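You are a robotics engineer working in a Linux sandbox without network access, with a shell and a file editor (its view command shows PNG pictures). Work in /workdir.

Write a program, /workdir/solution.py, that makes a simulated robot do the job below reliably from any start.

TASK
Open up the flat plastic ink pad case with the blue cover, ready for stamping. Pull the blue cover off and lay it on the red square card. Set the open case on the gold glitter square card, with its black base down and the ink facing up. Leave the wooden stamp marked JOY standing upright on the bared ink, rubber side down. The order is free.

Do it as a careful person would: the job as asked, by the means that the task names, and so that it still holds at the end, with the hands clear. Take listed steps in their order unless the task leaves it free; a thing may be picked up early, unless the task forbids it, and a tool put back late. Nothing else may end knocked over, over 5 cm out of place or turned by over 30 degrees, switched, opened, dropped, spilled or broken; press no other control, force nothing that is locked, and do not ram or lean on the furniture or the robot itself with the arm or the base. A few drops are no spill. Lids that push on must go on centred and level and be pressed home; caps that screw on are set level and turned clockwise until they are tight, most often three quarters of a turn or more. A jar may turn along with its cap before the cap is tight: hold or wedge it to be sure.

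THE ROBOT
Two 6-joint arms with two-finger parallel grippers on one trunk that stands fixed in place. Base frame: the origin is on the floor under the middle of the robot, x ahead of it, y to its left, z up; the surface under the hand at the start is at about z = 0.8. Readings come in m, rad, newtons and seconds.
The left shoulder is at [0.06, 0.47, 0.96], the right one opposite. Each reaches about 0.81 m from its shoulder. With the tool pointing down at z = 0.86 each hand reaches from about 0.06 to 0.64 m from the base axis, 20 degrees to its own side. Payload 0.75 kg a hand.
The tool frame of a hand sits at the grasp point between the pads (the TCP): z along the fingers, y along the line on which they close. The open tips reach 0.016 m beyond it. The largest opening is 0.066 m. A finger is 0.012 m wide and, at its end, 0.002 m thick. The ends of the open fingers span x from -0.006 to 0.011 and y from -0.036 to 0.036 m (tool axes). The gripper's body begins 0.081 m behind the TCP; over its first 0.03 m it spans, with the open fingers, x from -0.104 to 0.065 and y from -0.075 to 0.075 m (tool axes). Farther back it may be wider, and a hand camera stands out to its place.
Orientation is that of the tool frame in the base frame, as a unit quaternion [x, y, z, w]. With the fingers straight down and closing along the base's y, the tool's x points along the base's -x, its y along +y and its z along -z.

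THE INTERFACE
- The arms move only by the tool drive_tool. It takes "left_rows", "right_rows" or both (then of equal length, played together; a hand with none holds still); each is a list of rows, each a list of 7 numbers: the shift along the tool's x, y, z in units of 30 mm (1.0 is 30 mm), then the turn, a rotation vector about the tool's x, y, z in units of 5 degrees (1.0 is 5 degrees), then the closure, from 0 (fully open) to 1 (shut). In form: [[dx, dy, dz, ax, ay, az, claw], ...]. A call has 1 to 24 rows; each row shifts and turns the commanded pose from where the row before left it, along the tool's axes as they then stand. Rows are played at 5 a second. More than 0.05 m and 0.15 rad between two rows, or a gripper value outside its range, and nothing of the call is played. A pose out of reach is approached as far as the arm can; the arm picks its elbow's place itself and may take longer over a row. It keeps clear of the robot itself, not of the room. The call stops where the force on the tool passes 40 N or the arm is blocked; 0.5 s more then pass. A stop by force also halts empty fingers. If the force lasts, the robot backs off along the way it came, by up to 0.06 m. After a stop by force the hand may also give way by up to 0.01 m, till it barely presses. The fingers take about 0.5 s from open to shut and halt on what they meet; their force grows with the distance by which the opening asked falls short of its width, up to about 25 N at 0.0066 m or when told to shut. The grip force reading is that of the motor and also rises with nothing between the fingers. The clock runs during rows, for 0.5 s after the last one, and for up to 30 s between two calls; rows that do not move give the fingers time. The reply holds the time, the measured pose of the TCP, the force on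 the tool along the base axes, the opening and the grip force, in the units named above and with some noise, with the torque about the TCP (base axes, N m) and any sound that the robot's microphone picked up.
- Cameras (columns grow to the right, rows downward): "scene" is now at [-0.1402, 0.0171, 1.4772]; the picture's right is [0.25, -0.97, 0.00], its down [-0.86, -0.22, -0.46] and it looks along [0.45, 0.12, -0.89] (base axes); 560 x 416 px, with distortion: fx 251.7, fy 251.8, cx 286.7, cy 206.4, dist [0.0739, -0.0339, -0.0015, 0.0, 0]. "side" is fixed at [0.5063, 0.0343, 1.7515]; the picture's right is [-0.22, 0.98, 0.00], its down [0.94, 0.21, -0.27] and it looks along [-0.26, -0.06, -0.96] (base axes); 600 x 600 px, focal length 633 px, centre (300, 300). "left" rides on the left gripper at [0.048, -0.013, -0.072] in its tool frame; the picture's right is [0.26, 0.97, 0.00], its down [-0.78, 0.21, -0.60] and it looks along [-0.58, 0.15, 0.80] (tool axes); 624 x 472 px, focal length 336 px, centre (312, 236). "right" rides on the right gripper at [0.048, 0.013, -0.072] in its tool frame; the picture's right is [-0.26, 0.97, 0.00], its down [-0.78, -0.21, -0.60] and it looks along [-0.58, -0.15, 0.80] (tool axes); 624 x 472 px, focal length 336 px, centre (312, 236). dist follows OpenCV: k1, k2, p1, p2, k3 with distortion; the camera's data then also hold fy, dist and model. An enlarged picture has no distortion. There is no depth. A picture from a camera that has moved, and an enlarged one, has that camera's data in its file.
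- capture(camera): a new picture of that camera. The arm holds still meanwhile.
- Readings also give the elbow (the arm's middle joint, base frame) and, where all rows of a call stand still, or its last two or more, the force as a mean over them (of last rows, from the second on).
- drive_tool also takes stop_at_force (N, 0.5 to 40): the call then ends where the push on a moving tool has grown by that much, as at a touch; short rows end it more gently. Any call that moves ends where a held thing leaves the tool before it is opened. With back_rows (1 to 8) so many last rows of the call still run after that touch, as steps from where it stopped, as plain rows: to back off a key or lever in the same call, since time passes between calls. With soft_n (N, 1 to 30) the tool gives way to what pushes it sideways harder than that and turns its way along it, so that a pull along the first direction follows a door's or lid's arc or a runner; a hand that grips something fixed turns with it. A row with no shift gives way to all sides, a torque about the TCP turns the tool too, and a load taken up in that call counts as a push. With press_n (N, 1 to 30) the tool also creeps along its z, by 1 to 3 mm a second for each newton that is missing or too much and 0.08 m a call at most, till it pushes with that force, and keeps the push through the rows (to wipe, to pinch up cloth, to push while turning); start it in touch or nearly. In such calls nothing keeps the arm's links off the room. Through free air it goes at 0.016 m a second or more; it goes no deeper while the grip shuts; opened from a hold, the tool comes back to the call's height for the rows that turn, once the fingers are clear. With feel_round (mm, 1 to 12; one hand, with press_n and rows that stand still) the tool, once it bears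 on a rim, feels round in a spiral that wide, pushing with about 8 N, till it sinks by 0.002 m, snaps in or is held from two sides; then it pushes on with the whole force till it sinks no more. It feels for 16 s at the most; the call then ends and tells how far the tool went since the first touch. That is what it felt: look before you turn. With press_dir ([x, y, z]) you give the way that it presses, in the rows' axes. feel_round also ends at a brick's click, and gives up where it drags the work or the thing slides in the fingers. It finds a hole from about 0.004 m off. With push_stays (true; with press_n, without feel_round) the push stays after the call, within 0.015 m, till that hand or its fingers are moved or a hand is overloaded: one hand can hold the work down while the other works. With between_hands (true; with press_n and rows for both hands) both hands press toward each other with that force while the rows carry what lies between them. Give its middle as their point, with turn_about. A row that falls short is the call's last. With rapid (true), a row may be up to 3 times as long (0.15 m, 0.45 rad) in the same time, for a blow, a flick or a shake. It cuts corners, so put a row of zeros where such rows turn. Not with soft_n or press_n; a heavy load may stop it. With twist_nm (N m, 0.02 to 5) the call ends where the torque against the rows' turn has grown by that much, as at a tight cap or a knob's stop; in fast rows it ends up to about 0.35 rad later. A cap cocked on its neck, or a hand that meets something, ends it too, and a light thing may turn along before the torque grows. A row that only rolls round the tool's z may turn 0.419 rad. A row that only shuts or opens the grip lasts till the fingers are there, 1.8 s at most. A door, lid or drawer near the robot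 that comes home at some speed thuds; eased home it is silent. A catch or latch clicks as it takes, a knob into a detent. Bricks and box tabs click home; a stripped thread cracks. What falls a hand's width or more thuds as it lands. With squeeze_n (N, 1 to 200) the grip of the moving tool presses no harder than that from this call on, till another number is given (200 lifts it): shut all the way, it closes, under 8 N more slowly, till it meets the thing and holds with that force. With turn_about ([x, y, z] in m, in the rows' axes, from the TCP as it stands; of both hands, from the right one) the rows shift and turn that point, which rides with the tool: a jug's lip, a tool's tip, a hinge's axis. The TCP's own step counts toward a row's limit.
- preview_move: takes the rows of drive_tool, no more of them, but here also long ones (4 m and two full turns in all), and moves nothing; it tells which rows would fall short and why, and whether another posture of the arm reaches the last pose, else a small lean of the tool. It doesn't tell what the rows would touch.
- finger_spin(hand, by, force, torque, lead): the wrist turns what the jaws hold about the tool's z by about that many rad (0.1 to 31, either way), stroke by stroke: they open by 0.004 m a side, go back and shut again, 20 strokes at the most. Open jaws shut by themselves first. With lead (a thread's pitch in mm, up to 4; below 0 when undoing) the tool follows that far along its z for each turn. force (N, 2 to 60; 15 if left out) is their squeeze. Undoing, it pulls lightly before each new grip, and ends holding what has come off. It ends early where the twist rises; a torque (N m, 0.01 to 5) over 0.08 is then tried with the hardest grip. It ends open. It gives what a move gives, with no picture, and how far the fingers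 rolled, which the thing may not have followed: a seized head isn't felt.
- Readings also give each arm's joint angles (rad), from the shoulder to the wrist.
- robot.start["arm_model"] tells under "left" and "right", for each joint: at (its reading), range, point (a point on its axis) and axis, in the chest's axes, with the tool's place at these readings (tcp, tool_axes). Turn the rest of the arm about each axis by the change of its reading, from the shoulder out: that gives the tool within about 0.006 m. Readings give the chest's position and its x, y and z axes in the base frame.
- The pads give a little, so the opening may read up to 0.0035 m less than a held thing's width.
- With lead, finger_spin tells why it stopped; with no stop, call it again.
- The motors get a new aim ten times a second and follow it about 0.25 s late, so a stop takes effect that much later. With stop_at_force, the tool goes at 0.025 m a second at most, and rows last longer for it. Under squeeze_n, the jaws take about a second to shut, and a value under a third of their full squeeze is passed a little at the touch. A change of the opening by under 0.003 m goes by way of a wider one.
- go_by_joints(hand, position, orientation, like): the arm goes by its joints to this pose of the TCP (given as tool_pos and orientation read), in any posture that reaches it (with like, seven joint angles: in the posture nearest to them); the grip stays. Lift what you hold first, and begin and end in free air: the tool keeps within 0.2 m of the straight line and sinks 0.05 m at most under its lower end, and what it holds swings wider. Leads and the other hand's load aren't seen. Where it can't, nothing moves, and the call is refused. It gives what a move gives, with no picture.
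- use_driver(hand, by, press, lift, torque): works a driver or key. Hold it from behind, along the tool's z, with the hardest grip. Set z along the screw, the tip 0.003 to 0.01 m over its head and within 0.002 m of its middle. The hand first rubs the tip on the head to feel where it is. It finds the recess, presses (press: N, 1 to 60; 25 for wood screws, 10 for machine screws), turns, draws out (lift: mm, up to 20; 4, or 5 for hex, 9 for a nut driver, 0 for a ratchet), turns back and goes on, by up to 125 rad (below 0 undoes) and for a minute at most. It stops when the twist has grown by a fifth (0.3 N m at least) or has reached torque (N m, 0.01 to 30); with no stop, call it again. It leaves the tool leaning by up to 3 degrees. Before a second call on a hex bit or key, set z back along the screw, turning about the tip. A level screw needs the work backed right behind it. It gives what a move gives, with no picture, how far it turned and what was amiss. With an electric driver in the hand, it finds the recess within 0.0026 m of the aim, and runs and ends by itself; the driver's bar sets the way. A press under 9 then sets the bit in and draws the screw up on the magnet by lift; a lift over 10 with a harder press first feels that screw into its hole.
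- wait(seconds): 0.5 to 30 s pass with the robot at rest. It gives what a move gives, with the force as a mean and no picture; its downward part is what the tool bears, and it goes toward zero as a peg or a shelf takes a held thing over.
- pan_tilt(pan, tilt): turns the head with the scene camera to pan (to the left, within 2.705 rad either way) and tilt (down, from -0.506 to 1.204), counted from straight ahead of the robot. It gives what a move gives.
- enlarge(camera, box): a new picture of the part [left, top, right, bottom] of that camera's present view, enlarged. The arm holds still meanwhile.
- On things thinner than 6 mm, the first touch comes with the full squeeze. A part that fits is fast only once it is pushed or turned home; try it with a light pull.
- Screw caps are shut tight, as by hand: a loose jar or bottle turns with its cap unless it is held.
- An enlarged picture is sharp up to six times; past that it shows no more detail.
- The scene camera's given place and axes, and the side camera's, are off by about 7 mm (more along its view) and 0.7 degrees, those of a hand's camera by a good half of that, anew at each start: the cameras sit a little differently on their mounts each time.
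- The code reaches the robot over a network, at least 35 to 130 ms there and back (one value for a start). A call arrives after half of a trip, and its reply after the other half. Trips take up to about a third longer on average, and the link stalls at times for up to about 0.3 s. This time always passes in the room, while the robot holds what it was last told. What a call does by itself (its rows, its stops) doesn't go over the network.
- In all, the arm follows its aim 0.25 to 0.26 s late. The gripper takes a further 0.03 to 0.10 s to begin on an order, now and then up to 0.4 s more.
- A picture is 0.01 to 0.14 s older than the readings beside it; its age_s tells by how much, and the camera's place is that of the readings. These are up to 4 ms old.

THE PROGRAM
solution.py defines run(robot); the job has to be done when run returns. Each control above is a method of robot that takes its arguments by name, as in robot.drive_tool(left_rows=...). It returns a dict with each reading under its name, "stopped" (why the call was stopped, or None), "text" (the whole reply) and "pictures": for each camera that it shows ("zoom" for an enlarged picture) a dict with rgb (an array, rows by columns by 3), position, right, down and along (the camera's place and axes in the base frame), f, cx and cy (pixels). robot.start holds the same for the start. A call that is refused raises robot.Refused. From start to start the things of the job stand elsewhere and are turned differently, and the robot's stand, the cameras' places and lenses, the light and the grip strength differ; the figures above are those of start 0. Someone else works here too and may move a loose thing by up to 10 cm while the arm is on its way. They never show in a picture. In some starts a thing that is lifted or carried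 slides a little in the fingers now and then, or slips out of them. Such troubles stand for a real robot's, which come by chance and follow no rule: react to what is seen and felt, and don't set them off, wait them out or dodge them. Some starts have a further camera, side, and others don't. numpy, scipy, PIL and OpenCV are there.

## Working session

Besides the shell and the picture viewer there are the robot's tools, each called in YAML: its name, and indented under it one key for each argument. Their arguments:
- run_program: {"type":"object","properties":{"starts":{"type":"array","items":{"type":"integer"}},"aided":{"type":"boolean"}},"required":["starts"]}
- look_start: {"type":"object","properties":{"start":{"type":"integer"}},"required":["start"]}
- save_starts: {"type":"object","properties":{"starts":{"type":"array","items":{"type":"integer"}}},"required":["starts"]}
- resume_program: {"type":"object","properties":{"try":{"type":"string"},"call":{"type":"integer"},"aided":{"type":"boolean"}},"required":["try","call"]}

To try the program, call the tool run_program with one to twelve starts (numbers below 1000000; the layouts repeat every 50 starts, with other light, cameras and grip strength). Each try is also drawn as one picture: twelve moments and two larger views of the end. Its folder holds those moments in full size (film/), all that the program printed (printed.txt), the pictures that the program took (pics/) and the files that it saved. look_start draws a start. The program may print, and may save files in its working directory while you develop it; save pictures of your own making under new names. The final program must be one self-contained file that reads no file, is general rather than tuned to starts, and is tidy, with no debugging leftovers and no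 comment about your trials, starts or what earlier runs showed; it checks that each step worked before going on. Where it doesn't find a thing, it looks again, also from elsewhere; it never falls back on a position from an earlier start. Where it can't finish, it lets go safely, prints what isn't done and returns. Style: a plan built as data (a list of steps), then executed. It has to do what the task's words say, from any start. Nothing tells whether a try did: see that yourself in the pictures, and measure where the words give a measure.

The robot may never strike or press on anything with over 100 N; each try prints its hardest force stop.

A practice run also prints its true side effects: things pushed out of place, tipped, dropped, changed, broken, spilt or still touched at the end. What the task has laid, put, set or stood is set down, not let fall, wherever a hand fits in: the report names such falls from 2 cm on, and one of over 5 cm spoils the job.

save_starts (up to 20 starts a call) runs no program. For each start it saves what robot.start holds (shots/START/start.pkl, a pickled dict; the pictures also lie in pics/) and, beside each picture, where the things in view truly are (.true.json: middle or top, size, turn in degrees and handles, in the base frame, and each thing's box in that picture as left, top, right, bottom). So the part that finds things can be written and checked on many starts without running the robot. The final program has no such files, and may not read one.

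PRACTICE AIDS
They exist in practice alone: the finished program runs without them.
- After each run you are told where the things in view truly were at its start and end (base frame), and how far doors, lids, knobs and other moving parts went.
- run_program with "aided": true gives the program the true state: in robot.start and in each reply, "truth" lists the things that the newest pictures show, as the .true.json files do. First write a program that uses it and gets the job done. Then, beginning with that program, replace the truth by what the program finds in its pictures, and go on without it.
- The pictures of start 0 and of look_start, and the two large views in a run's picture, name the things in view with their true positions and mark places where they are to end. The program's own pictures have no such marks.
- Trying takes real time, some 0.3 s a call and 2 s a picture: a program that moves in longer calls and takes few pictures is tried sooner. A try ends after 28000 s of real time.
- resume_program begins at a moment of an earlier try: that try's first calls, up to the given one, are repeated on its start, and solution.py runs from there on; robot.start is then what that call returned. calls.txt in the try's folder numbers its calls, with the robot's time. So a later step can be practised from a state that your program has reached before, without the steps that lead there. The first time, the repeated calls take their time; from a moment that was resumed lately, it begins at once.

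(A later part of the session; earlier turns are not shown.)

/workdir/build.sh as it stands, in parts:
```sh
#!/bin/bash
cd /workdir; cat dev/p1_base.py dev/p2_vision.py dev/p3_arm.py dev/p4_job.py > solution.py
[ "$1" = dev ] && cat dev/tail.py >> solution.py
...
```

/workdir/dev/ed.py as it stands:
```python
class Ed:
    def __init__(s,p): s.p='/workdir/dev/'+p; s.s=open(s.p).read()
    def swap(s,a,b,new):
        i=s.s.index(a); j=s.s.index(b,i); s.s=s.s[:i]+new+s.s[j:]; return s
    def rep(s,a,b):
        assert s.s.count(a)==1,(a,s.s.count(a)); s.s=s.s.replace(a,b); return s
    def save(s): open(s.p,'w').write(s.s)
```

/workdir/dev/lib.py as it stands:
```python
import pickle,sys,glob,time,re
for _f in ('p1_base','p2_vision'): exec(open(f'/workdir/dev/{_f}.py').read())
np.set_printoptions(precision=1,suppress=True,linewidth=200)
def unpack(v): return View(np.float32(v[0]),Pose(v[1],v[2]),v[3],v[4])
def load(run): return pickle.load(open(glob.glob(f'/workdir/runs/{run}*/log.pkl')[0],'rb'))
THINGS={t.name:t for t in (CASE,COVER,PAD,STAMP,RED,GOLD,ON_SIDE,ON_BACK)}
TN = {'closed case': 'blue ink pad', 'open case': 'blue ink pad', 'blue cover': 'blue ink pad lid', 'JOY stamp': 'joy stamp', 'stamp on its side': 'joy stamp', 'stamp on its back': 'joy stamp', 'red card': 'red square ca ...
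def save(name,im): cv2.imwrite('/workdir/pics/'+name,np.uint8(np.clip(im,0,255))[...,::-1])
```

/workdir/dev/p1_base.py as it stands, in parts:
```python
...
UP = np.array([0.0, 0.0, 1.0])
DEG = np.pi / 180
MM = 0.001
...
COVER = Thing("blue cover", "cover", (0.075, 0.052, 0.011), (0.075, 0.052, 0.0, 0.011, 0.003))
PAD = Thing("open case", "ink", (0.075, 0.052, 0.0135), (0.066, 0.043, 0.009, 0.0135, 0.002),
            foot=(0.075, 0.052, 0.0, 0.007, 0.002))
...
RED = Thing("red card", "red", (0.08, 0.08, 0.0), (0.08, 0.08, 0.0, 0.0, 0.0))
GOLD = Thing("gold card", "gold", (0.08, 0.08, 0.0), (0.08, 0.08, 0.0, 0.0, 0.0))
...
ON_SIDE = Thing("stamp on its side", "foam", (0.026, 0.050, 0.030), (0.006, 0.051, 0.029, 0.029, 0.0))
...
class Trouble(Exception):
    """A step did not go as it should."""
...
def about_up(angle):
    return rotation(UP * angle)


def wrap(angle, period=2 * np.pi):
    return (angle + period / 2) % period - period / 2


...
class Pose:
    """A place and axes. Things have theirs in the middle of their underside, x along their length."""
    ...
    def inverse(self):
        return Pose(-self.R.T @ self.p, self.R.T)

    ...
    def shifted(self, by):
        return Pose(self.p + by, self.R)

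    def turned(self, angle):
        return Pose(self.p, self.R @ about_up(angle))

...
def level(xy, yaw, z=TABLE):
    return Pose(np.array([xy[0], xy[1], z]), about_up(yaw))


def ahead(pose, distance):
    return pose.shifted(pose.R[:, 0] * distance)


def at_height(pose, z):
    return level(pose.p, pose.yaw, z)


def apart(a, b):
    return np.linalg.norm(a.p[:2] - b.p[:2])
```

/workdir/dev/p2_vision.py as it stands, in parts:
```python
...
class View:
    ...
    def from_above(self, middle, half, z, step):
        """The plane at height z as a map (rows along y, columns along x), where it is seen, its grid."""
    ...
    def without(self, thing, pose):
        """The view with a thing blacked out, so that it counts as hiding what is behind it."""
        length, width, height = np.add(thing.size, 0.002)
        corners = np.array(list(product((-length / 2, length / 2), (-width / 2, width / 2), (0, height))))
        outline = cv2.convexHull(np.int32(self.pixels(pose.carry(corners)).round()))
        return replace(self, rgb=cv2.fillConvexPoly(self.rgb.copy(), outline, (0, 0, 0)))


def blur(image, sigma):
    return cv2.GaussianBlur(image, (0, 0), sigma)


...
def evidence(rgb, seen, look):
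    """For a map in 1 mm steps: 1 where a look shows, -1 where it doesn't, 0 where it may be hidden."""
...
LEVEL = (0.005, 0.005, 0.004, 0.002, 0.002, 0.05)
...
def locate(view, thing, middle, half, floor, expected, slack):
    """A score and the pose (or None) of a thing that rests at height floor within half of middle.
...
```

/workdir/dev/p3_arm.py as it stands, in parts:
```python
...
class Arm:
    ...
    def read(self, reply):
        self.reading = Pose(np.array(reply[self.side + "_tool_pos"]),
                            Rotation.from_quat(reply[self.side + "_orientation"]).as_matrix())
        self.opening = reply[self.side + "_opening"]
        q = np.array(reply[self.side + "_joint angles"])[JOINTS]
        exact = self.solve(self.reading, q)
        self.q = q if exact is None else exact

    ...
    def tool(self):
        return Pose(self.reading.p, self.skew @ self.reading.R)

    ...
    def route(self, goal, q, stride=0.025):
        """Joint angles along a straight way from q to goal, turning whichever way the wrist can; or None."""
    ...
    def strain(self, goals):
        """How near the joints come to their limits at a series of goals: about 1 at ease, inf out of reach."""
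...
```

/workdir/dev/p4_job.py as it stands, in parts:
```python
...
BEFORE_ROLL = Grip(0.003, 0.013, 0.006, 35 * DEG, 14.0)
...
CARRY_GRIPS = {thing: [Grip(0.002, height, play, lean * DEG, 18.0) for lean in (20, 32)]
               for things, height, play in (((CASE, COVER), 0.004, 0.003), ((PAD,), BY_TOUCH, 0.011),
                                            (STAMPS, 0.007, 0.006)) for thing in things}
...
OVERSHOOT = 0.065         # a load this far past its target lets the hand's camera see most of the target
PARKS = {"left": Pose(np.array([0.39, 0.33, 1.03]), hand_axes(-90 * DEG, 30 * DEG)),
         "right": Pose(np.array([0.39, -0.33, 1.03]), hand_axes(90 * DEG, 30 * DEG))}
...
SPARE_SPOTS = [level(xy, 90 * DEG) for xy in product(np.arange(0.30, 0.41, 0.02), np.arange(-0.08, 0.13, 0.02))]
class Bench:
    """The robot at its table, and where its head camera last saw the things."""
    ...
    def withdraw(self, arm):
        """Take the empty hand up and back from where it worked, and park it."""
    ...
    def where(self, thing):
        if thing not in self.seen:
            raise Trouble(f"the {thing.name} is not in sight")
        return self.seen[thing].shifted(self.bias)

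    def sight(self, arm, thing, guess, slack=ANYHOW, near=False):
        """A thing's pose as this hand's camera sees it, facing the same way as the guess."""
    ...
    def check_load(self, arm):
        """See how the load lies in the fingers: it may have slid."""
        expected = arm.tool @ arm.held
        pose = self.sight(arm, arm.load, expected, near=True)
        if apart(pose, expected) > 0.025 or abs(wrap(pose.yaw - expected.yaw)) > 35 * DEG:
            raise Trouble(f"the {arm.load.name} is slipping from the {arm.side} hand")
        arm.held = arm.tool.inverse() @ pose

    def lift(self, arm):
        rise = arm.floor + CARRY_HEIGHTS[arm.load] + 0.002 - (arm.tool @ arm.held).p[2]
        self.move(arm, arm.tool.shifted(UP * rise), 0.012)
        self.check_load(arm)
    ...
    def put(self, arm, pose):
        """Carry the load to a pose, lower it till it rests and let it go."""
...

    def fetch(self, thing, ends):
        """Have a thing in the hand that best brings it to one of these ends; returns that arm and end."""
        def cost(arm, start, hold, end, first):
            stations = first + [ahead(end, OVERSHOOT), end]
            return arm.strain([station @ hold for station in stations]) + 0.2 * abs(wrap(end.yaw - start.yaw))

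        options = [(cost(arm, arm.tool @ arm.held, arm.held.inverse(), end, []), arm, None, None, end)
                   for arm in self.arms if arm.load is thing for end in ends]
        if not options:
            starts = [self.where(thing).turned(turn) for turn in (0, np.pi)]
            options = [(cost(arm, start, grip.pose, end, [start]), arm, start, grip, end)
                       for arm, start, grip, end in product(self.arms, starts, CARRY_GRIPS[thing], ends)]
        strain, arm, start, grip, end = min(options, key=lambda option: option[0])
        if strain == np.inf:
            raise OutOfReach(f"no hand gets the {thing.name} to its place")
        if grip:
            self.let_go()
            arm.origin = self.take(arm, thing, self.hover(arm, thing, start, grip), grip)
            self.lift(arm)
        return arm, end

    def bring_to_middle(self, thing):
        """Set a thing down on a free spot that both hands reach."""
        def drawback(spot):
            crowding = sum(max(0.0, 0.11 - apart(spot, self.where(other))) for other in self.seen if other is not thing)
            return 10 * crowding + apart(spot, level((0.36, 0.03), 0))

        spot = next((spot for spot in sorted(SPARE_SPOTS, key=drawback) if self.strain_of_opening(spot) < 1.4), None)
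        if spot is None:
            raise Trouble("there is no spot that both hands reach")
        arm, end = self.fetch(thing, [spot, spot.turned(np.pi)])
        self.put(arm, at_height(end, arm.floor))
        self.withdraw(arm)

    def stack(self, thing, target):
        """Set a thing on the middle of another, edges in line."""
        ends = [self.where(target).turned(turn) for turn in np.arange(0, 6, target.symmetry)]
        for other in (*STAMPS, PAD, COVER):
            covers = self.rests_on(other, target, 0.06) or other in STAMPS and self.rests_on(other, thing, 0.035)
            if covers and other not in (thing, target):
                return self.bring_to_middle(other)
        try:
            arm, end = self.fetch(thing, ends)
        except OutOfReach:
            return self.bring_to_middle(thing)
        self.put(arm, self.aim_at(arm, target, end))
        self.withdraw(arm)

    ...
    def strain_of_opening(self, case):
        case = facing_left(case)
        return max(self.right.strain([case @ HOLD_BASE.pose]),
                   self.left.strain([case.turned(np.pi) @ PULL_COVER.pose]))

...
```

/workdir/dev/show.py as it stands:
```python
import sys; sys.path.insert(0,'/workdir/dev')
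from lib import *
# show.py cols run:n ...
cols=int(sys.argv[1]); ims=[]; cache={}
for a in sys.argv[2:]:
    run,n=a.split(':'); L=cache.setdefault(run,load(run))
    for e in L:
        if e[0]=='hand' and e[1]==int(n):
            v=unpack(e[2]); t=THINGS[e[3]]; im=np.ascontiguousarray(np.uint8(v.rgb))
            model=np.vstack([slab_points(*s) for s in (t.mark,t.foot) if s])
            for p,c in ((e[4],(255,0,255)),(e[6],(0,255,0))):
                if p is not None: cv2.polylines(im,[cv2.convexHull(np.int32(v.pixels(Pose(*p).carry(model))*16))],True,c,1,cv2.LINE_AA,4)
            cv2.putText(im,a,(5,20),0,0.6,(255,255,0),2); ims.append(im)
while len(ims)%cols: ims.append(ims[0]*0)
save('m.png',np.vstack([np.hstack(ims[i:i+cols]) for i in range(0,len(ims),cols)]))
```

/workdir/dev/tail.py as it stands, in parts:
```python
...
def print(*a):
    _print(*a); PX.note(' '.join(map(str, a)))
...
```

```bash
cd /workdir && grep -E "^ *[0-9]+ " runs/028_start101/trace.txt | awk '$1>=148 && $1<=157' | cut -c1-165; echo; awk '/Step: set the open/{f=1} /Step: stand the JOY/{f=0} f' runs/028_start107/trace.txt | grep -E "^ *[0-9]+ " | cut -c1-165; python dev/show.py 2 028_start101:146 028_start101:148 028_start101:165 028_start101:169
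```

```text
148 SEE r JOY stamp [381.  -70.4 827.5] yaw -44.1 tilt [-0.4  0.2] | off [-0.5  0.4 -0.2] | true [384, -71, 844] y136 t3
149   r  1 rows -> [377.2 -68.4 836.5] op 29.4 F [1.7 3.1 4.7] | other z 1026.6 op 65.9 
150   r  1 rows -> [377.5 -68.9 832.6] op 29.4 F [0.7 2.8 4.2] | other z 1026.6 op 65.9 
151   r  1 rows -> [377.8 -68.5 830.4] op 29.4 F [1.7 4.1 5.9] | other z 1026.6 op 65.9 
152   r  1 rows -> [378.  -68.5 830.1] op 29.4 F [-0.4  1.4  8.3] | other z 1026.5 op 65.9 
153   r  1 rows -> [378.5 -68.5 830. ] op 29.4 F [-1.4  0.  10.9] | other z 1026.5 op 65.9 
154   r  1 rows -> [378.7 -68.5 830.2] op 29.4 F [0.5 2.  0.3] | other z 1026.5 op 65.9 
155   r  3 rows -> [379.2 -68.2 831.2] op 48.5 F [0.1 1.4 0.3] | other z 1026.5 op 65.9 
156   r  5 rows -> [368.6 -59.2 900.6] op 48.3 F [ 1.1 -1.3 -8.4] | other z 1026.5 op 65.9 
157   r 24 rows -> [ 383.9 -240.2  987.9] op 65.9 F [20.1  9.   1.4] | other z 1026.4 op 65.9 

 98 Step: set the open case on the gold card
 99   l 12 rows -> [312.5 109.7 887.6] op 65.9 F [-7.3  8.7  3.2] | other z 1043.5 op 65.4 
100 SEE l open case [302.  102.6 795.3] yaw -88.0 tilt [-1.4  0.4] | off [-7.7  0.5 -4.7] | true [305, 105, 807] y-88 t0
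101   l  5 rows -> [302.  111.4 841.4] op 65.9 F [ 2.6 -1.1  5.1] | other z 1043.6 op 65.4 
102   l  1 rows -> [300.1 111.4 837.6] op 65.9 F [ 2.8 -1.3  5.2] | other z 1043.7 op 65.4 
103   l  1 rows -> [299.  112.3 834.5] op 65.9 F [ 2.9 -0.7  5.5] | other z 1043.8 op 65.4 
104   l  1 rows -> [299.5 112.  831.6] op 65.9 F [ 2.9 -0.9  6.6] | other z 1043.8 op 65.4 
105 SEE l open case [300.  102.7 796. ] yaw -88.2 tilt [0.7 0.4] | off [ 0.3 -0.5  0.5] | true [305, 105, 807] y-88 t0
106   l  2 rows -> [299.3 110.8 814. ] op 65.9 F [-6.6  6.   7. ] | other z 1043.9 op 65.4 
107   l  1 rows -> [299.7 109.8 814.3] op 65.9 F [-9.5 12.3 19. ] | other z 1044.0 op 65.4 
108   l  1 rows -> [299.9 109.6 814.2] op 65.9 F [-12.3  17.1  22.9] | other z 1044.2 op 65.4 
109   l  1 rows -> [299.7 110.2 814.1] op 65.9 F [ 3.9 -1.4 -3. ] | other z 1044.2 op 65.4 
110 SEE l open case [300.5 102.7 796.2] yaw -88.6 tilt [ 0.2 -0.7] | off [-0.  -0.2  0.2] | true [305, 105, 807] y-88 t0
111   l  3 rows -> [299.7 109.4 814.6] op 51.0 F [ 3.5 -2.6 -0.8] | other z 1044.3 op 65.4 
112   l  4 rows -> [299.8 111.2 850.1] op 51.0 F [ 0.6  0.  -9.3] | other z 1044.4 op 65.4 
113 SEE l open case [300.  104.  832.1] yaw -89.4 tilt [-0.5 -0.2] | off [-0.7 -0.4  0.4] | true [303, 107, 843] y-89 t1
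114   l 11 rows -> [336.1 -62.2 840.1] op 51.0 F [-11.9  16.6   1. ] | other z 1044.6 op 65.4 
115 SEE l gold card [378.7 -27.6 796.3] yaw -121.0 tilt [0. 0.] | off [ 12. -12.   0.] | true [363, -14, 800] y-120 t0
116   l  2 rows -> [350.2 -74.8 844.9] op 51.0 F [-16.1  20.1   2.3] | other z 1044.7 op 65.4 
117 SEE l gold card [360.7 -32.6 796.3] yaw -87.0 tilt [0. 0.] | off [-18.  -5.   0.] | true [363, -14, 800] y-120 t0
118   l  9 rows -> [362.4 -90.4 839.2] op 51.0 F [ 13.6 -19.8  -5.7] | other z 1044.7 op 65.4 
119 SEE l gold card [355.7 -29.6 796.3] yaw -92.0 tilt [0. 0.] | off [-5.  3.  0.] | true [363, -14, 800] y-120 t0
120   l  4 rows -> [356.5 -25.6 850. ] op 51.0 F [ 10.6 -15.2  -5.7] | other z 1044.8 op 65.4 
121 SEE l open case [356.1 -32.1 832.3] yaw -92.0 tilt [-0.1 -0.1] | off [-0.1  0.8  0.2] | true [360, -29, 842] y-92 t0
122   l  3 rows -> [355.9 -23.  819.5] op 51.0 F [ 1.6 -2.6  4.8] | other z 1044.8 op 65.4 
123   l  1 rows -> [355.8 -22.5 817.2] op 51.0 F [ 0.1 -0.4  5.3] | other z 1044.9 op 65.4 
124   l  1 rows -> [356.  -22.6 814.8] op 51.0 F [ 2.3 -2.2  5.6] | other z 1044.9 op 65.4 
125   l  1 rows -> [356.2 -22.9 814.7] op 51.0 F [-0.6  1.   6.2] | other z 1044.9 op 65.4 
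126   l  1 rows -> [356.9 -23.4 814.6] op 51.0 F [-1.9  2.2  9.4] | other z 1045.0 op 65.4 
127   l  1 rows -> [356.7 -23.5 814.6] op 51.0 F [ 3.8 -5.6 -3.6] | other z 1045.0 op 65.4 
128   l  3 rows -> [357.1 -23.4 814.6] op 65.9 F [-1.6  3.2  0.6] | other z 1045.1 op 65.4 
129   l  5 rows -> [357.   0. 885.] op 65.9 F [  9.7 -14.3  -5. ] | other z 1045.1 op 65.4 
130   l 13 rows -> [ 392.4  329.1 1034.6] op 65.9 F [ 1.7 -0.8 -7. ] | other z 1045.2 op 65.4 
135 HEAD JOY stamp [ 445.2 -195.9  800. ] yaw 92.7 tilt [0. 0.] | true [454, -212, 813] y94 t0
135 HEAD blue cover [355.8 238.5 800. ] yaw 52.9 tilt [0. 0.] | true [359, 227, 806] y-127 t0
135 HEAD open case [354.8 -14.6 800. ] yaw 88.2 tilt [0. 0.] | true [360, -28, 807] y-92 t0
135 HEAD red card [353.8 240.6 800. ] yaw 52.9 tilt [ 0. -0.] | true [359, 229, 800] y-127 t0
135 HEAD gold card [357.  -1. 800.] yaw 60.0 tilt [0. 0.] | true [363, -14, 800] y-120 t0
```

```bash
cd /workdir && python dev/show.py 2 028_start107:115 028_start107:117 028_start107:119 028_start101:146; python - <<'E'
import sys; sys.path.insert(0,'/workdir/dev')
from lib import *
for e in load('028_start101'):
    if e[0]=='head' and e[1]==163:
        v=unpack(e[2][1][0]); rgb,seen,grid=v.from_above((0.395,-0.065),(0.08,0.08),0.812,0.00025)
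        save('h.png',rgb[::-1])
E
```

```text
(no output)
```

View /workdir/pics/m.png

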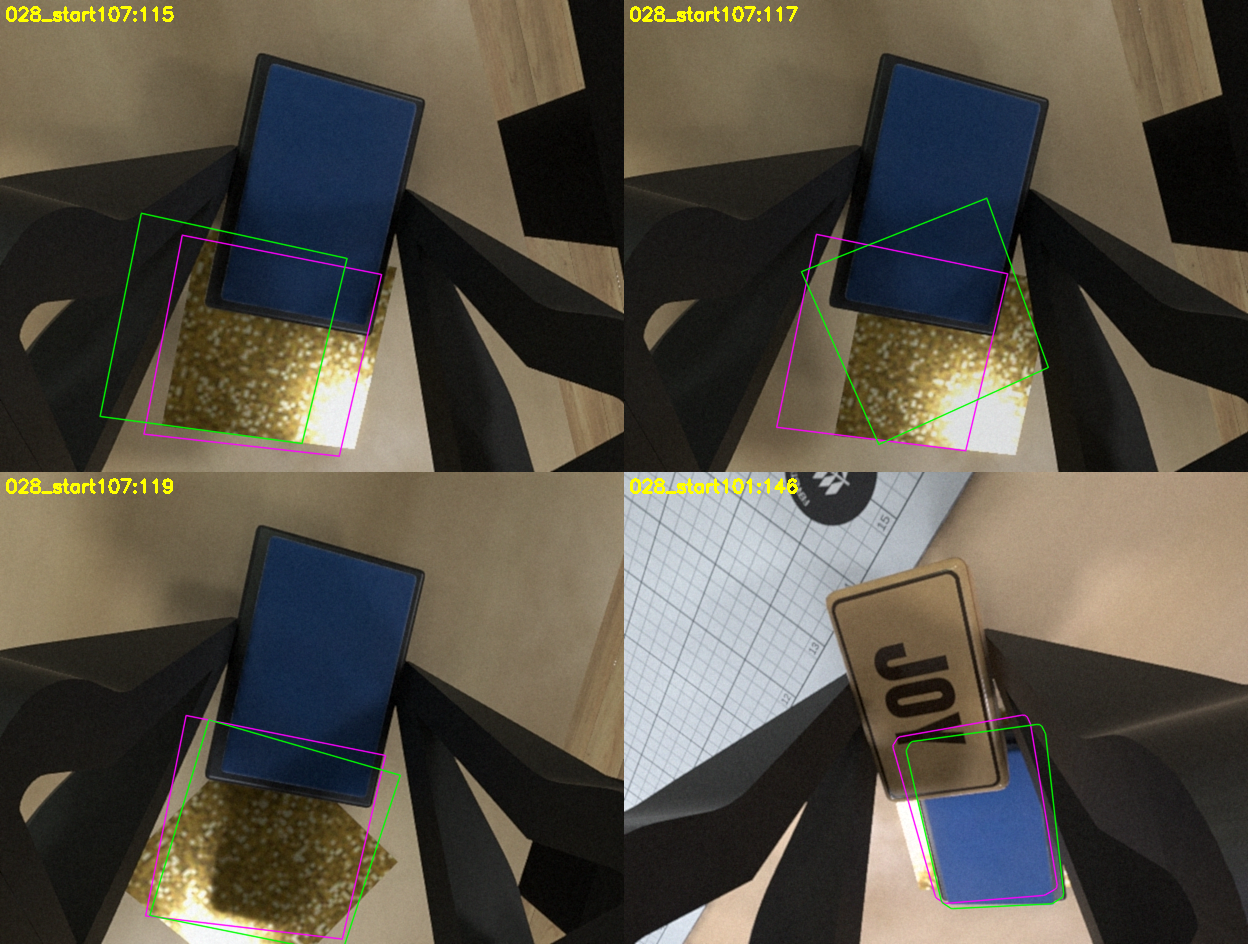

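View /workdir/pics/h.png

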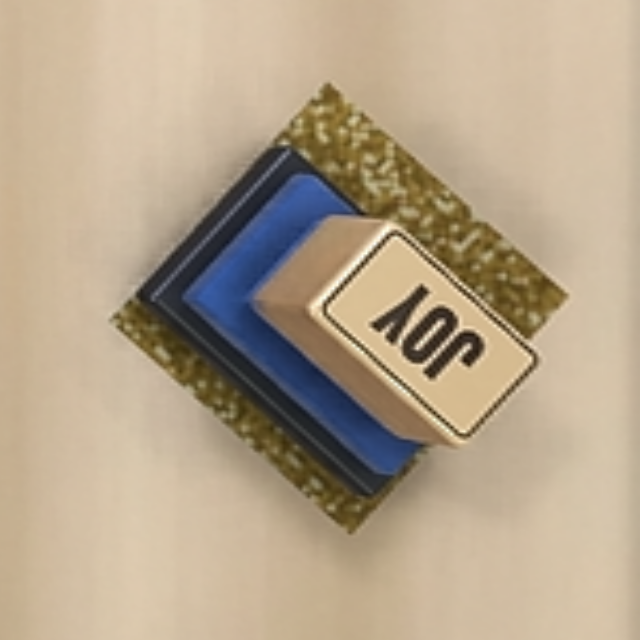

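```bash
cd /workdir && cat > dev/reach2.py <<'E'
import sys; sys.path.insert(0,'/workdir/dev')
import pickle
for _f in ('p1_base','p2_vision','p3_arm','p4_job'): exec(open(f'/workdir/dev/{_f}.py').read())
np.set_printoptions(precision=2,suppress=True,linewidth=200)
class R: start=pickle.load(open('/workdir/shots/18/start.pkl','rb'))
b=Bench(R)
for arm in b.arms:
    arm.q=arm.route(PARKS[arm.side],arm.q)[-1]
    print(arm.side,arm.q/DEG, arm.limits/DEG)
if __name__=='__main__':
  start=level((0.422,-0.148),-157*DEG)
  for arm in b.arms:
    for t in (0,np.pi):
        for g in CARRY_GRIPS[ON_SIDE]:
            s=start.turned(t); w=arm.route(s@g.pose,arm.q,0.08)
            print(arm.side,round(s.yaw/DEG),round(g.lean/DEG),arm.strain([s@g.pose]), None if w is None else w[-1]/DEG)
    w=arm.route(start@BEFORE_ROLL.pose,arm.q,0.08); print('roll',None if w is None else w[-1]/DEG)
E
python dev/reach2.py
```

```text
left [  6.92  -4.01 105.62  30.75  76.49  90.04] [[-175. -104.    2. -175. -105. -175.]
 [ 175.   70.  178.  175.  126.  175.]]
right [  6.94  -3.97 105.57  30.74  76.51  90.04] [[-175. -104.    2. -175. -105. -175.]
 [ 175.   70.  178.  175.  126.  175.]]
left -157 20 inf None
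left -157 32 inf None
left 23 20 inf None
left 23 32 inf None
roll None
right -157 20 1.6146030636043032 [39.2  50.87 57.1   5.48 91.33 15.34]
right -157 32 inf [ 38.11  65.37  32.26   8.65 113.27  16.27]
right 23 20 1.2960231983202655 [  44.94   25.99  104.05  -13.96   32.02 -147.43]
right 23 32 1.10369204096737 [  47.25   23.42  113.91  -44.86   17.98 -115.73]
roll None
```

```bash
cd /workdir && cat > /tmp/r3.py <<'E'
exec(open('/workdir/dev/reach2.py').read().split("if __name__")[0])
b.seen={COVER:level((.347,.2807),68*DEG),PAD:level((.3696,-.0343),72*DEG),RED:level((.345,.278),68*DEG),GOLD:level((.365,-.028),74*DEG),ON_SIDE:level((.4273,-.1335),-157*DEG)}
b.bias=np.array([-0.005,-0.013,0])
thing=ON_SIDE
def drawback(spot):
    crowding = sum(max(0.0, 0.11 - apart(spot, b.where(other))) for other in b.seen if other is not thing)
    return 10 * crowding + apart(spot, level((0.36, 0.03), 0))
spot = next((spot for spot in sorted(SPARE_SPOTS, key=drawback) if b.strain_of_opening(spot) < 1.4), None)
print(spot.p)
arm=b.right
for t in (0,np.pi):
  for g in CARRY_GRIPS[thing]:
    for e in (spot,spot.turned(np.pi)):
        s=b.where(thing).turned(t); q=arm.q; out=[]
        for st in (s,ahead(e,OVERSHOOT),e):
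            w=arm.route(st@g.pose,q,0.08)
            if w is None: out.append(None); break
            q=w[-1]; out.append(np.round(q/DEG))
        print(round(s.yaw/DEG),round(g.lean/DEG),round(e.yaw/DEG),*out)
E
python /tmp/r3.py
```

```text
left [  6.92  -4.01 105.62  30.75  76.49  90.04] [[-175. -104.    2. -175. -105. -175.]
 [ 175.   70.  178.  175.  126.  175.]]
right [  6.94  -3.97 105.57  30.74  76.51  90.04] [[-175. -104.    2. -175. -105. -175.]
 [ 175.   70.  178.  175.  126.  175.]]
[0.34 0.08 0.8 ]
-157 20 90 [39. 51. 57.  6. 92. 15.] None
-157 20 -90 [39. 51. 57.  6. 92. 15.] None
-157 32 90 [ 38.  66.  31.   9. 114.  16.] [ 61.  57.  49.  21.  47. 140.] [ 57.  44.  74.  28.  38. 128.]
-157 32 -90 [ 38.  66.  31.   9. 114.  16.] None
23 20 90 [  45.   26.  104.  -14.   32. -147.] None
23 20 -90 [  45.   26.  104.  -14.   32. -147.] None
23 32 90 [  47.   24.  114.  -45.   18. -116.] None
23 32 -90 [  47.   24.  114.  -45.   18. -116.] None
```

```bash
cd /workdir/dev && python - <<'E'
from ed import Ed
e=Ed('p4_job.py')
e.rep('''    def fetch(self, thing, ends):
        """Have a thing in the hand that best brings it to one of these ends; returns that arm and end."""
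        def cost(arm, start, hold, end, first):
            stations = first + [ahead(end, OVERSHOOT), end]
''','''    def fetch(self, thing, ends, overshoot):
        """Have a thing in the hand that best brings it to one of these ends; returns that arm and end."""
        def cost(arm, start, hold, end, first):
            stations = first + [ahead(end, overshoot), end]
''')
e.rep('''        spot = next((spot for spot in sorted(SPARE_SPOTS, key=drawback) if self.strain_of_opening(spot) < 1.4), None)
        if spot is None:
            raise Trouble("there is no spot that both hands reach")
        arm, end = self.fetch(thing, [spot, spot.turned(np.pi)])
        self.put(arm, at_height(end, arm.floor))
        self.withdraw(arm)
''','''        for spot in sorted(SPARE_SPOTS, key=drawback):
            with suppress(OutOfReach):
                if self.strain_of_opening(spot) < 1.4:
                    arm, end = self.fetch(thing, [spot, spot.turned(np.pi)], 0.0)
                    self.put(arm, at_height(end, arm.floor))
                    return self.withdraw(arm)
        raise Trouble(f"no hand gets the {thing.name} to a spot that both hands reach")
''')
e.rep("arm, end = self.fetch(thing, ends)\n","arm, end = self.fetch(thing, ends, OVERSHOOT)\n")
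e.rep('''        expected = arm.tool @ arm.held
        pose = self.sight(arm, arm.load, expected, near=True)
        if apart(pose, expected) > 0.025 or abs(wrap(pose.yaw - expected.yaw)) > 35 * DEG:
            raise Trouble(f"the {arm.load.name} is slipping from the {arm.side} hand")
        arm.held = arm.tool.inverse() @ pose
''','''        expected = arm.tool @ arm.held
        for slide in (0.0, 0.009, 0.018):
            with suppress(NotSeen):
                pose = self.sight(arm, arm.load, expected.shifted(-UP * slide), near=True)
                if apart(pose, expected) < 0.025 and abs(wrap(pose.yaw - expected.yaw)) < 35 * DEG:
                    arm.held = arm.tool.inverse() @ pose
                    return
        raise Trouble(f"the {arm.load.name} is slipping from the {arm.side} hand")
''')
e.save()
E
cd /workdir; cat > /tmp/r4.py <<'E'
exec(open('/workdir/dev/reach2.py').read().split("if __name__")[0])
import time
from multiprocessing import Pool
class Go(Exception): pass
def stop(*a,**k): raise Go()
Bench.hover=stop; Bench.let_go=lambda s:None
spots=[s for s in SPARE_SPOTS if b.strain_of_opening(s)<1.4]
print(len(SPARE_SPOTS),len(spots)); print(np.array([s.p[:2] for s in spots]).T)
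SPARE_SPOTS=spots[::3]
def cell(xy):
    out=''
    for yaw in range(0,360,30):
        b.seen={ON_SIDE:level(xy,yaw*DEG)}
        start=b.where(ON_SIDE)
        if min(arm.strain([start@BEFORE_ROLL.pose]) for arm in b.arms)<np.inf:
            out+='R'; continue
        try: b.bring_to_middle(ON_SIDE)
        except Go: out+='m'
        except Trouble: out+='.'
    return out
ys=np.arange(-0.35,0.36,0.1)
with Pool(2) as P:
    for x in (0.24,0.30,0.36,0.42,0.48,0.54):
        print(x,*P.map(cell,[(x,y) for y in ys]),flush=True)
E
time python /tmp/r4.py
```

```text
left [  6.92  -4.01 105.62  30.75  76.49  90.04] [[-175. -104.    2. -175. -105. -175.]
 [ 175.   70.  178.  175.  126.  175.]]
right [  6.94  -3.97 105.57  30.74  76.51  90.04] [[-175. -104.    2. -175. -105. -175.]
 [ 175.   70.  178.  175.  126.  175.]]
66 51
[[ 0.3   0.3   0.3   0.3   0.3   0.3   0.3   0.3   0.3   0.3   0.32  0.32  0.32  0.32  0.32  0.32  0.32  0.32  0.32  0.32  0.34  0.34  0.34  0.34  0.34  0.34  0.34  0.34  0.34  0.36  0.36  0.36
   0.36  0.36  0.36  0.36  0.36  0.38  0.38  0.38  0.38  0.38  0.38  0.38  0.38  0.4   0.4   0.4   0.4   0.4   0.4 ]
 [-0.08 -0.06 -0.04 -0.02  0.    0.02  0.04  0.06  0.08  0.1  -0.08 -0.06 -0.04 -0.02  0.    0.02  0.04  0.06  0.08  0.1  -0.08 -0.06 -0.04 -0.02  0.    0.02  0.04  0.06  0.08 -0.08 -0.06 -0.04
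  -0.02  0.    0.02  0.04  0.06 -0.08 -0.06 -0.04 -0.02  0.    0.02  0.04  0.06 -0.06 -0.04 -0.02  0.    0.02  0.04]]
0.24 RmRRRRRRRRRR RRRRRRRRRRRR RRmRRRRRRRRR RRRRRRRRRRRR RRRRRRRRRRRR RRRRRRRRRRmR RRRRRRRRRRRR RRRRRRRRRRRm
0.3 RRRRRRRRRRRR RRRRRRRRRRRR RRRRRRRRRRRR RRmRRRRRRRRR RRRRRRRRRRmR RRRRRRRRRRRR RRRRRRRRRRRR RRRRRRRRRRRR
0.36 RRRRRRRRRRRR RRRRRRRRRRRR RRRRRRRRRRRR RRRRRRmmRRRR RRRRRmmRRRRR RRRRRRRRRRRR RRRRRRRRRRRR RRRRRRRRRRRR
0.42 RRRRRRRRRRRR RRRRRRRRRRRR RRRRRRRmmRRR RRRRRmmmmRmR RRmRmmmmRRRR RRRRmmRRRRRR RRRRRRRRRRRR RRRRRRRRRRRR
0.48 RRRRRRRRRRRR RRRRRRmmRRRR RRRRRmmmmmRR RRRRRmmmmRRm RmRRmmmmRRRR RRRmmmmmRRRR RRRRRmmRRRRR RRRRRRRRRRRR
0.54 RRRRRmmmmRRR RRRRRmmmmmRR R.RRRmm.mmmR mmRR..mmmmR. m.Rmmmm..RRm RRmmm.mmRRR. RRRmmmmmRRRR RRRRmmmmRRRR
real	0m43.258s
user	1m21.236s
sys	0m0.089s
```

```bash
cd /workdir && cat dev/aims.py; cat > dev/gold1.py <<'E'
import sys; sys.path.insert(0,'/workdir/dev')
from lib import *
ims=[]
for a in sys.argv[1:]:
    run,n=a.split(':')
    for e in load(run):
        if e[0]=='hand' and e[1]==int(n):
            v=unpack(e[2]); aa,k,h=e[5]
            if h and h[0]!=e[3]: v=v.without(THINGS[h[0]],Pose(h[1],h[2]))
            g=Pose(*e[4]); t=THINGS[e[3]]
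            rgb,seen,grid=v.from_above(g.p[:2],(0.18,0.18),g.p[2]+(t.mark[2]+t.mark[3])/2,MM)
            ev=evidence(rgb,seen,t.look)
            c=slice(105,255)
            im=np.hstack([rgb[c,c]*seen[c,c,None],np.dstack([(ev[c,c]+1)*127]*3)])
            im=cv2.resize(np.uint8(im),None,fx=2,fy=2,interpolation=cv2.INTER_NEAREST); cv2.putText(im,a,(5,15),0,0.5,(255,255,0),1); ims.append(im)
while len(ims)%2: ims.append(ims[0]*0)
save('m.png',np.vstack([np.hstack(ims[i:i+2]) for i in range(0,len(ims),2)]))
E
python dev/gold1.py 028_start107:115 028_start107:117 028_start107:119 028_start118:217
```

```text
import sys; sys.path.insert(0,'/workdir/dev')
from lib import *
import os
# aim error of aim_at under different slacks, and drift while lowering
runs=[os.path.basename(d) for a in sys.argv[1:] for d in sorted(glob.glob('/workdir/runs/'+a+'*')) if os.path.exists(d+'/log.pkl')]
cases=[]
for run in runs:
    L=[e for e in load(run) if e[0]=='hand']
    moves={}
    for line in open(f'/workdir/runs/{run}/trace.txt'):
        m=re.match(r' *(\d+)   ([lr]) +(\d+) rows -> \[(.*?)\] op ([\d.]+)',line)
        if m: moves[int(m[1])]=(m[2],int(m[3]),np.array(m[4].split(),float),float(m[5]))
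    for e,f in zip(L,L[1:]):
        if e[5][0] and e[6] and f[6] and f[5][2] and f[3]==f[5][2][0] and f[1]==e[1]+2:
            if TN[e[3]] not in e[7] or TN[f[3]] not in f[7]: continue
            true=np.array(e[7][TN[e[3]]]['centre'])-f[7][TN[f[3]]]['centre']
            n=f[1]+1; op=moves[f[1]-1][3]; path=[]
            while n in moves and abs(moves[n][3]-op)<3: path.append(moves[n][2]); n+=1
            goal=moves[f[1]-1][2][:2]+(e[6][0]-f[6][0])[:2]*1000
            cases.append(dict(run=run,e=e,f=f,true=true,goal=goal,path=np.array(path),start=moves[f[1]-1][2],side=moves[f[1]-1][0]))
pickle.dump(cases,open('/workdir/dev/aims.pkl','wb'))
for name in ('red card','gold card','open case'):
    C=[c for c in cases if c['e'][3]==name and len(c['path'])>2]
    a=np.array([((c['e'][6][0]-c['f'][6][0])-c['true'])[:2]*1000 for c in C]); d=np.array([c['path'][-1][:2]-c['goal'] for c in C]); d2=np.array([c['path'][-2][:2]-c['goal'] for c in C])
    N=lambda x: np.linalg.norm(x,axis=1)
    print(name,len(C),'aim mean',a.mean(0),'rms %.1f max %.1f'%(np.sqrt((N(a)**2).mean()),N(a).max()),'| drift mean',d.mean(0),'rms %.1f max %.1f'%(np.sqrt((N(d)**2).mean()),N(d).max()),'| before relax rms %.1f'%np.sqrt((N(d2)**2).mean()))
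    print('   dz',np.sort([(c['e'][6][0][2]-c['e'][4][0][2])*1000 for c in C]))
for c in cases:
    if len(c['path'])>2:
        u=c['goal']-np.array([60,470 if c['side']=='l' else -470]); u/=np.linalg.norm(u); t=np.array([-u[1],u[0]])*(1 if c['side']=='l' else -1)
        P=c['path'][:,:2]-c['goal']
        if np.linalg.norm(P[-1])>3.5: print(c['run'],c['f'][1],c['side'],'radial',P@u,'tang',P@t,'z',c['path'][:,2]-c['path'][-2,2])
```

View /workdir/pics/m.png

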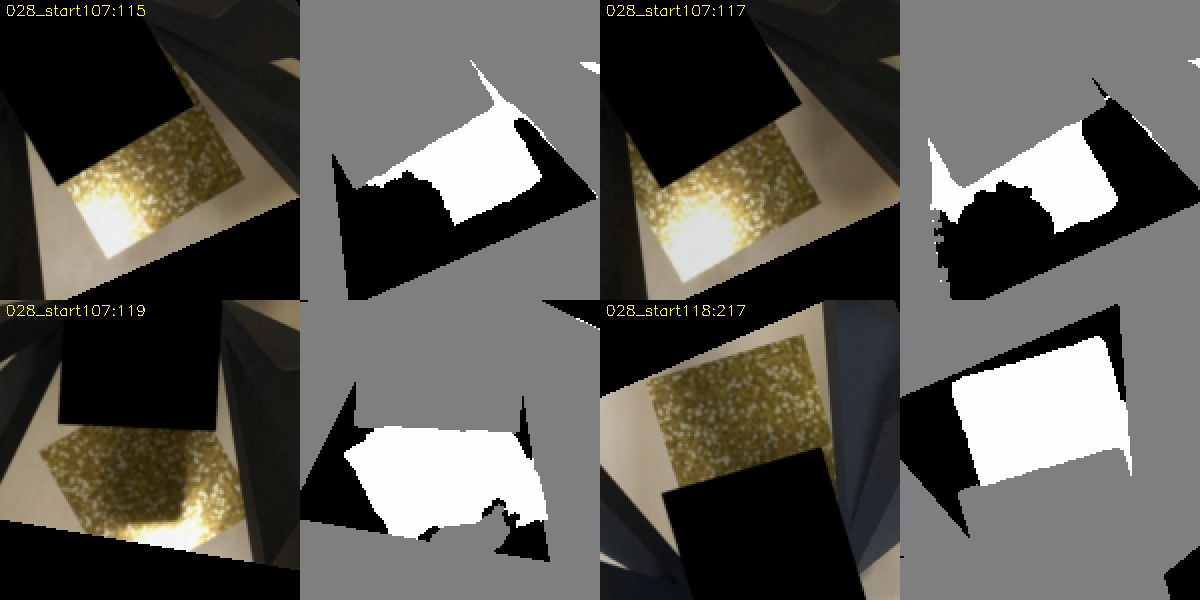

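```bash
cd /workdir && cat > dev/golds.py <<'E'
import sys; sys.path.insert(0,'/workdir/dev')
from lib import *
import os
out=[]
for d in sorted(glob.glob('/workdir/runs/02[2-9]*')+glob.glob('/workdir/runs/03*')):
    if not os.path.exists(d+'/log.pkl'): continue
    run=os.path.basename(d); L=[e for e in load(run) if e[0]=='hand']
    for i,e in enumerate(L):
        if e[3]=='gold card':
            v=unpack(e[2]); aa,k,h=e[5]; raw=v
            if h: v=v.without(THINGS[h[0]],Pose(h[1],h[2]))
            # offset between this arm's frame and the truth, from the next check of the load
            f=next((f for f in L[i+1:i+5] if f[3]=='open case' and f[6] is not None and f[5][2]),None)
            if f is None or 'gold glitter card' not in e[7]: continue
            off=f[6][0][:2]-np.array(f[7]['blue ink pad']['centre'])[:2]
            t=e[7]['gold glitter card']
            out.append((run,e[1],(np.uint8(v.rgb),)+e[2][1:],e[4],np.array(t['centre'])[:2]+off,t['yaw']*DEG))
pickle.dump(out,open('/workdir/dev/golds.pkl','wb')); print(len(out))
ims=[]
for run,n,v,g,xy,yaw in out:
    v=unpack(v); rgb,seen,grid=v.from_above(xy,(0.06,0.06),g[0][2],MM)
    im=np.ascontiguousarray(np.uint8(rgb*seen[...,None])); cv2.putText(im,run[2:3]+run[9:]+':%d'%n,(2,10),0,0.35,(0,255,0),1); ims.append(im[:120,:120])
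while len(ims)%10: ims.append(ims[0]*0)
save('m.png',np.vstack([np.hstack(ims[i:i+10]) for i in range(0,len(ims),10)]))
E
python dev/golds.py
```

```text
36
```

View /workdir/pics/m.png

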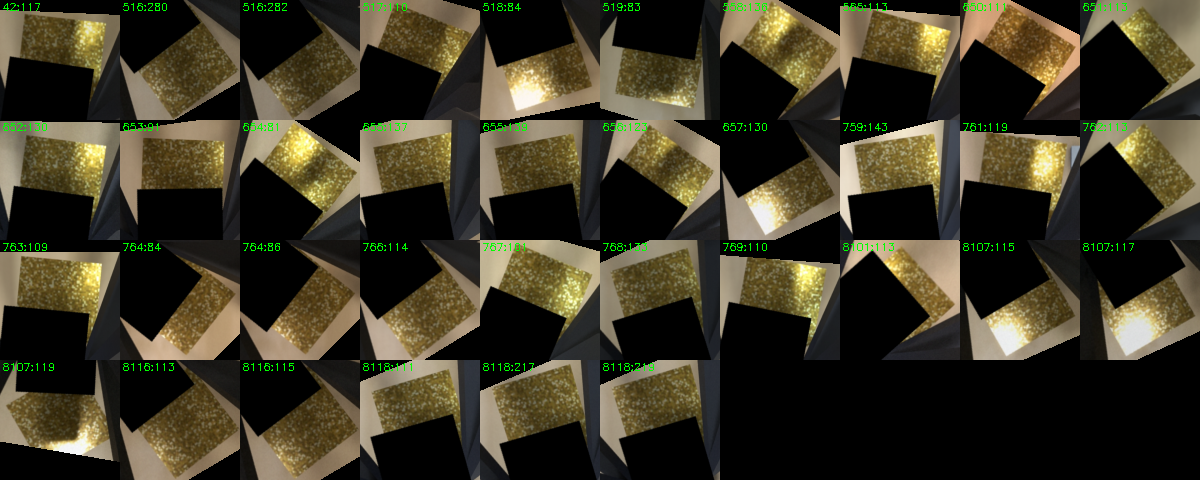

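```bash
cd /workdir && cat > dev/gold2.py <<'E'
import sys; sys.path.insert(0,'/workdir/dev')
from lib import *
for run,n,v,g,xy,yaw in pickle.load(open('/workdir/dev/golds.pkl','rb')):
    v=unpack(v); g=Pose(*g); rgb,seen,grid=v.from_above(g.p[:2],(0.18,0.18),g.p[2],MM)
    r,gg,b=np.moveaxis(blur(rgb,0.8),2,0); grey=rgb.mean(axis=2); wood=seen&(r>1.15*b)&(grey>45)
    d=np.abs((grid[...,:2]-xy)@about_up(yaw)[:2,:2]).max(axis=2)
    ev=evidence(rgb,seen,'gold'); card=seen&(d<0.035); ring=seen&(d>0.046)&(d<0.07)&(grey>60)
    m=np.minimum(r,gg); bad=card&(ev<0)
    s,p=locate(v,GOLD,g.p,0.12,g.p[2],g,LEVEL)
    print(run,n,'wood med %.0f'%np.median(m[wood]),'ring 50/99 %.0f %.0f'%tuple(np.percentile(m[ring],[50,99])),'card max %.0f'%m[card].max(),'pic max %.0f'%np.percentile(np.minimum(v.rgb[...,0],v.rgb[...,1]),99.9),'bad',bad.sum(), np.percentile(m[bad],[5,50]) if bad.sum()>30 else '', '| score %.2f'%s,'err',p and (p.p[:2]-xy)*1000, p and '%.0f'%(wrap(p.yaw-yaw,np.pi/2)/DEG),'guess err',(g.p[:2]-xy)*1000)
E
python dev/gold2.py
```

```text
024_start2 117 wood med 141 ring 50/99 136 148 card max 227 pic max 227 bad 36 [210.7 221.3] | score 0.63 err [ 0.  -2.6] 0 guess err [-1.  -4.6]
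025_start16 280 wood med 125 ring 50/99 126 142 card max 140 pic max 155 bad 0  | score 0.78 err [2.1 1.4] 1 guess err [-5.9 -8.6]
025_start16 282 wood med 118 ring 50/99 112 132 card max 134 pic max 146 bad 0  | score 0.75 err [2.1 1.4] 1 guess err [2.1 1.4]
025_start17 110 wood med 132 ring 50/99 124 143 card max 201 pic max 183 bad 0  | score 0.65 err [-3.  -5.5] -1 guess err [-6.  -6.5]
025_start18 84 wood med 129 ring 50/99 143 175 card max 248 pic max 249 bad 152 [178.4 203.6] | score 0.53 err [1.6 0.1] -0 guess err [ 2.6 -1.9]
025_start19 83 wood med 110 ring 50/99 135 151 card max 214 pic max 227 bad 0  | score 0.65 err [1.3 0.8] 1 guess err [-1.7  3.8]
025_start58 136 wood med 147 ring 50/99 149 159 card max 247 pic max 250 bad 0  | score 0.76 err [ 1.2 -2.4] -1 guess err [-2.8 -0.4]
025_start65 113 wood med 170 ring 50/99 130 172 card max 252 pic max 255 bad 0  | score 0.65 err [ 2.1 -1.6] 0 guess err [3.1 1.4]
026_start50 111 wood med 145 ring 50/99 160 174 card max 213 pic max 219 bad 0  | score 0.70 err [-0.2 -1.1] 0 guess err [ 0.8 -1.1]
026_start51 113 wood med 144 ring 50/99 129 165 card max 221 pic max 207 bad 0  | score 0.50 err [-0.5  2.6] -1 guess err [ 3.5 -1.4]
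026_start52 130 wood med 179 ring 50/99 139 175 card max 252 pic max 255 bad 0  | score 0.74 err [ 0.7 -0.9] 2 guess err [0.7 2.1]
026_start53 91 wood med 144 ring 50/99 139 149 card max 170 pic max 192 bad 0  | score 0.72 err [ 1.6 -1.7] 3 guess err [4.6 0.3]
026_start54 81 wood med 171 ring 50/99 169 176 card max 254 pic max 255 bad 0  | score 0.71 err [ 0.8 -0.4] 0 guess err [-1.2  1.6]
026_start55 137 wood med 170 ring 50/99 167 177 card max 183 pic max 209 bad 0  | score 0.60 err [-1.4 -1.6] 2 guess err [-9.4 -4.6]
026_start55 139 wood med 147 ring 50/99 147 154 card max 141 pic max 180 bad 0  | score 0.69 err [ 0.6 -0.6] 2 guess err [-1.4 -1.6]
026_start56 123 wood med 153 ring 50/99 160 175 card max 214 pic max 212 bad 0  | score 0.67 err [-2.4 -0.5] 0 guess err [-0.4 -1.5]
026_start57 130 wood med 115 ring 50/99 144 166 card max 241 pic max 242 bad 430 [179.1 216.2] | score 0.48 err [ 0.4 -1.2] 2 guess err [ 1.4 -2.2]
027_start59 143 wood med 198 ring 50/99 178 228 card max 224 pic max 251 bad 0  | score 0.68 err [ 0.2 -1.2] 0 guess err [0.2 0.8]
027_start61 119 wood med 165 ring 50/99 153 174 card max 244 pic max 245 bad 0  | score 0.66 err [-0.2 -2.2] 1 guess err [-1.2 -2.2]
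027_start62 113 wood med 146 ring 50/99 138 158 card max 243 pic max 241 bad 0  | score 0.59 err [-0.6  0.1] -1 guess err [-0.6  1.1]
027_start63 109 wood med 155 ring 50/99 135 171 card max 252 pic max 255 bad 0  | score 0.70 err [-3.1 -1. ] -1 guess err [-10.1   1. ]
027_start64 84 wood med 129 ring 50/99 158 188 card max 182 pic max 190 bad 0  | score 0.51 err [ 0.5 -2. ] 1 guess err [3.5 6. ]
027_start64 86 wood med 108 ring 50/99 136 160 card max 190 pic max 172 bad 0  | score 0.62 err [ 0.5 -3. ] 2 guess err [ 0.5 -2. ]
027_start66 114 wood med 140 ring 50/99 157 176 card max 178 pic max 179 bad 0  | score 0.75 err [2.6 1.4] 1 guess err [-3.4 -2.6]
027_start67 101 wood med 175 ring 50/99 175 195 card max 244 pic max 245 bad 0  | score 0.71 err [-1.9 -4.9] 0 guess err [-4.9 -5.9]
027_start68 133 wood med 137 ring 50/99 139 160 card max 134 pic max 173 bad 0  | score 0.69 err [-0.  -2.5] -0 guess err [-3.  -2.5]
027_start69 110 wood med 163 ring 50/99 151 166 card max 254 pic max 255 bad 0  | score 0.63 err [-0.6  0.3] 1 guess err [0.4 2.3]
028_start101 113 wood med 172 ring 50/99 159 193 card max 239 pic max 220 bad 0  | score 0.41 err [-1.9  1.7] -1 guess err [ 1.1 -5.3]
028_start107 115 wood med 112 ring 50/99 146 172 card max 239 pic max 240 bad 739 [180.6 233.2] | score 0.35 err [ 19.6 -10.5] -1 guess err [7.6 1.5]
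028_start107 117 wood med 105 ring 50/99 101 157 card max 224 pic max 225 bad 1219 [171.9 220.6] | score 0.21 err [  1.6 -15.5] 33 guess err [ 19.6 -10.5]
028_start107 119 wood med 114 ring 50/99 149 168 card max 247 pic max 248 bad 130 [169.8 194.8] | score 0.49 err [ -3.4 -12.5] 28 guess err [  1.6 -15.5]
028_start116 113 wood med 113 ring 50/99 135 153 card max 173 pic max 162 bad 0  | score 0.84 err [4.1 0.3] 0 guess err [-2.9 -5.7]
028_start116 115 wood med 110 ring 50/99 127 148 card max 169 pic max 165 bad 0  | score 0.78 err [3.1 1.3] 0 guess err [4.1 0.3]
028_start118 111 wood med 168 ring 50/99 163 191 card max 153 pic max 210 bad 0  | score 0.62 err [ 2.  -1.2] -0 guess err [-3.  -4.2]
028_start118 217 wood med 158 ring 50/99 158 189 card max 141 pic max 202 bad 0  | score 0.75 err [ 2.7 -5.8] -0 guess err [3.7 2.2]
028_start118 219 wood med 154 ring 50/99 154 183 card max 136 pic max 197 bad 0  | score 0.71 err [ 2.7 -5.8] -0 guess err [ 2.7 -5.8]
```

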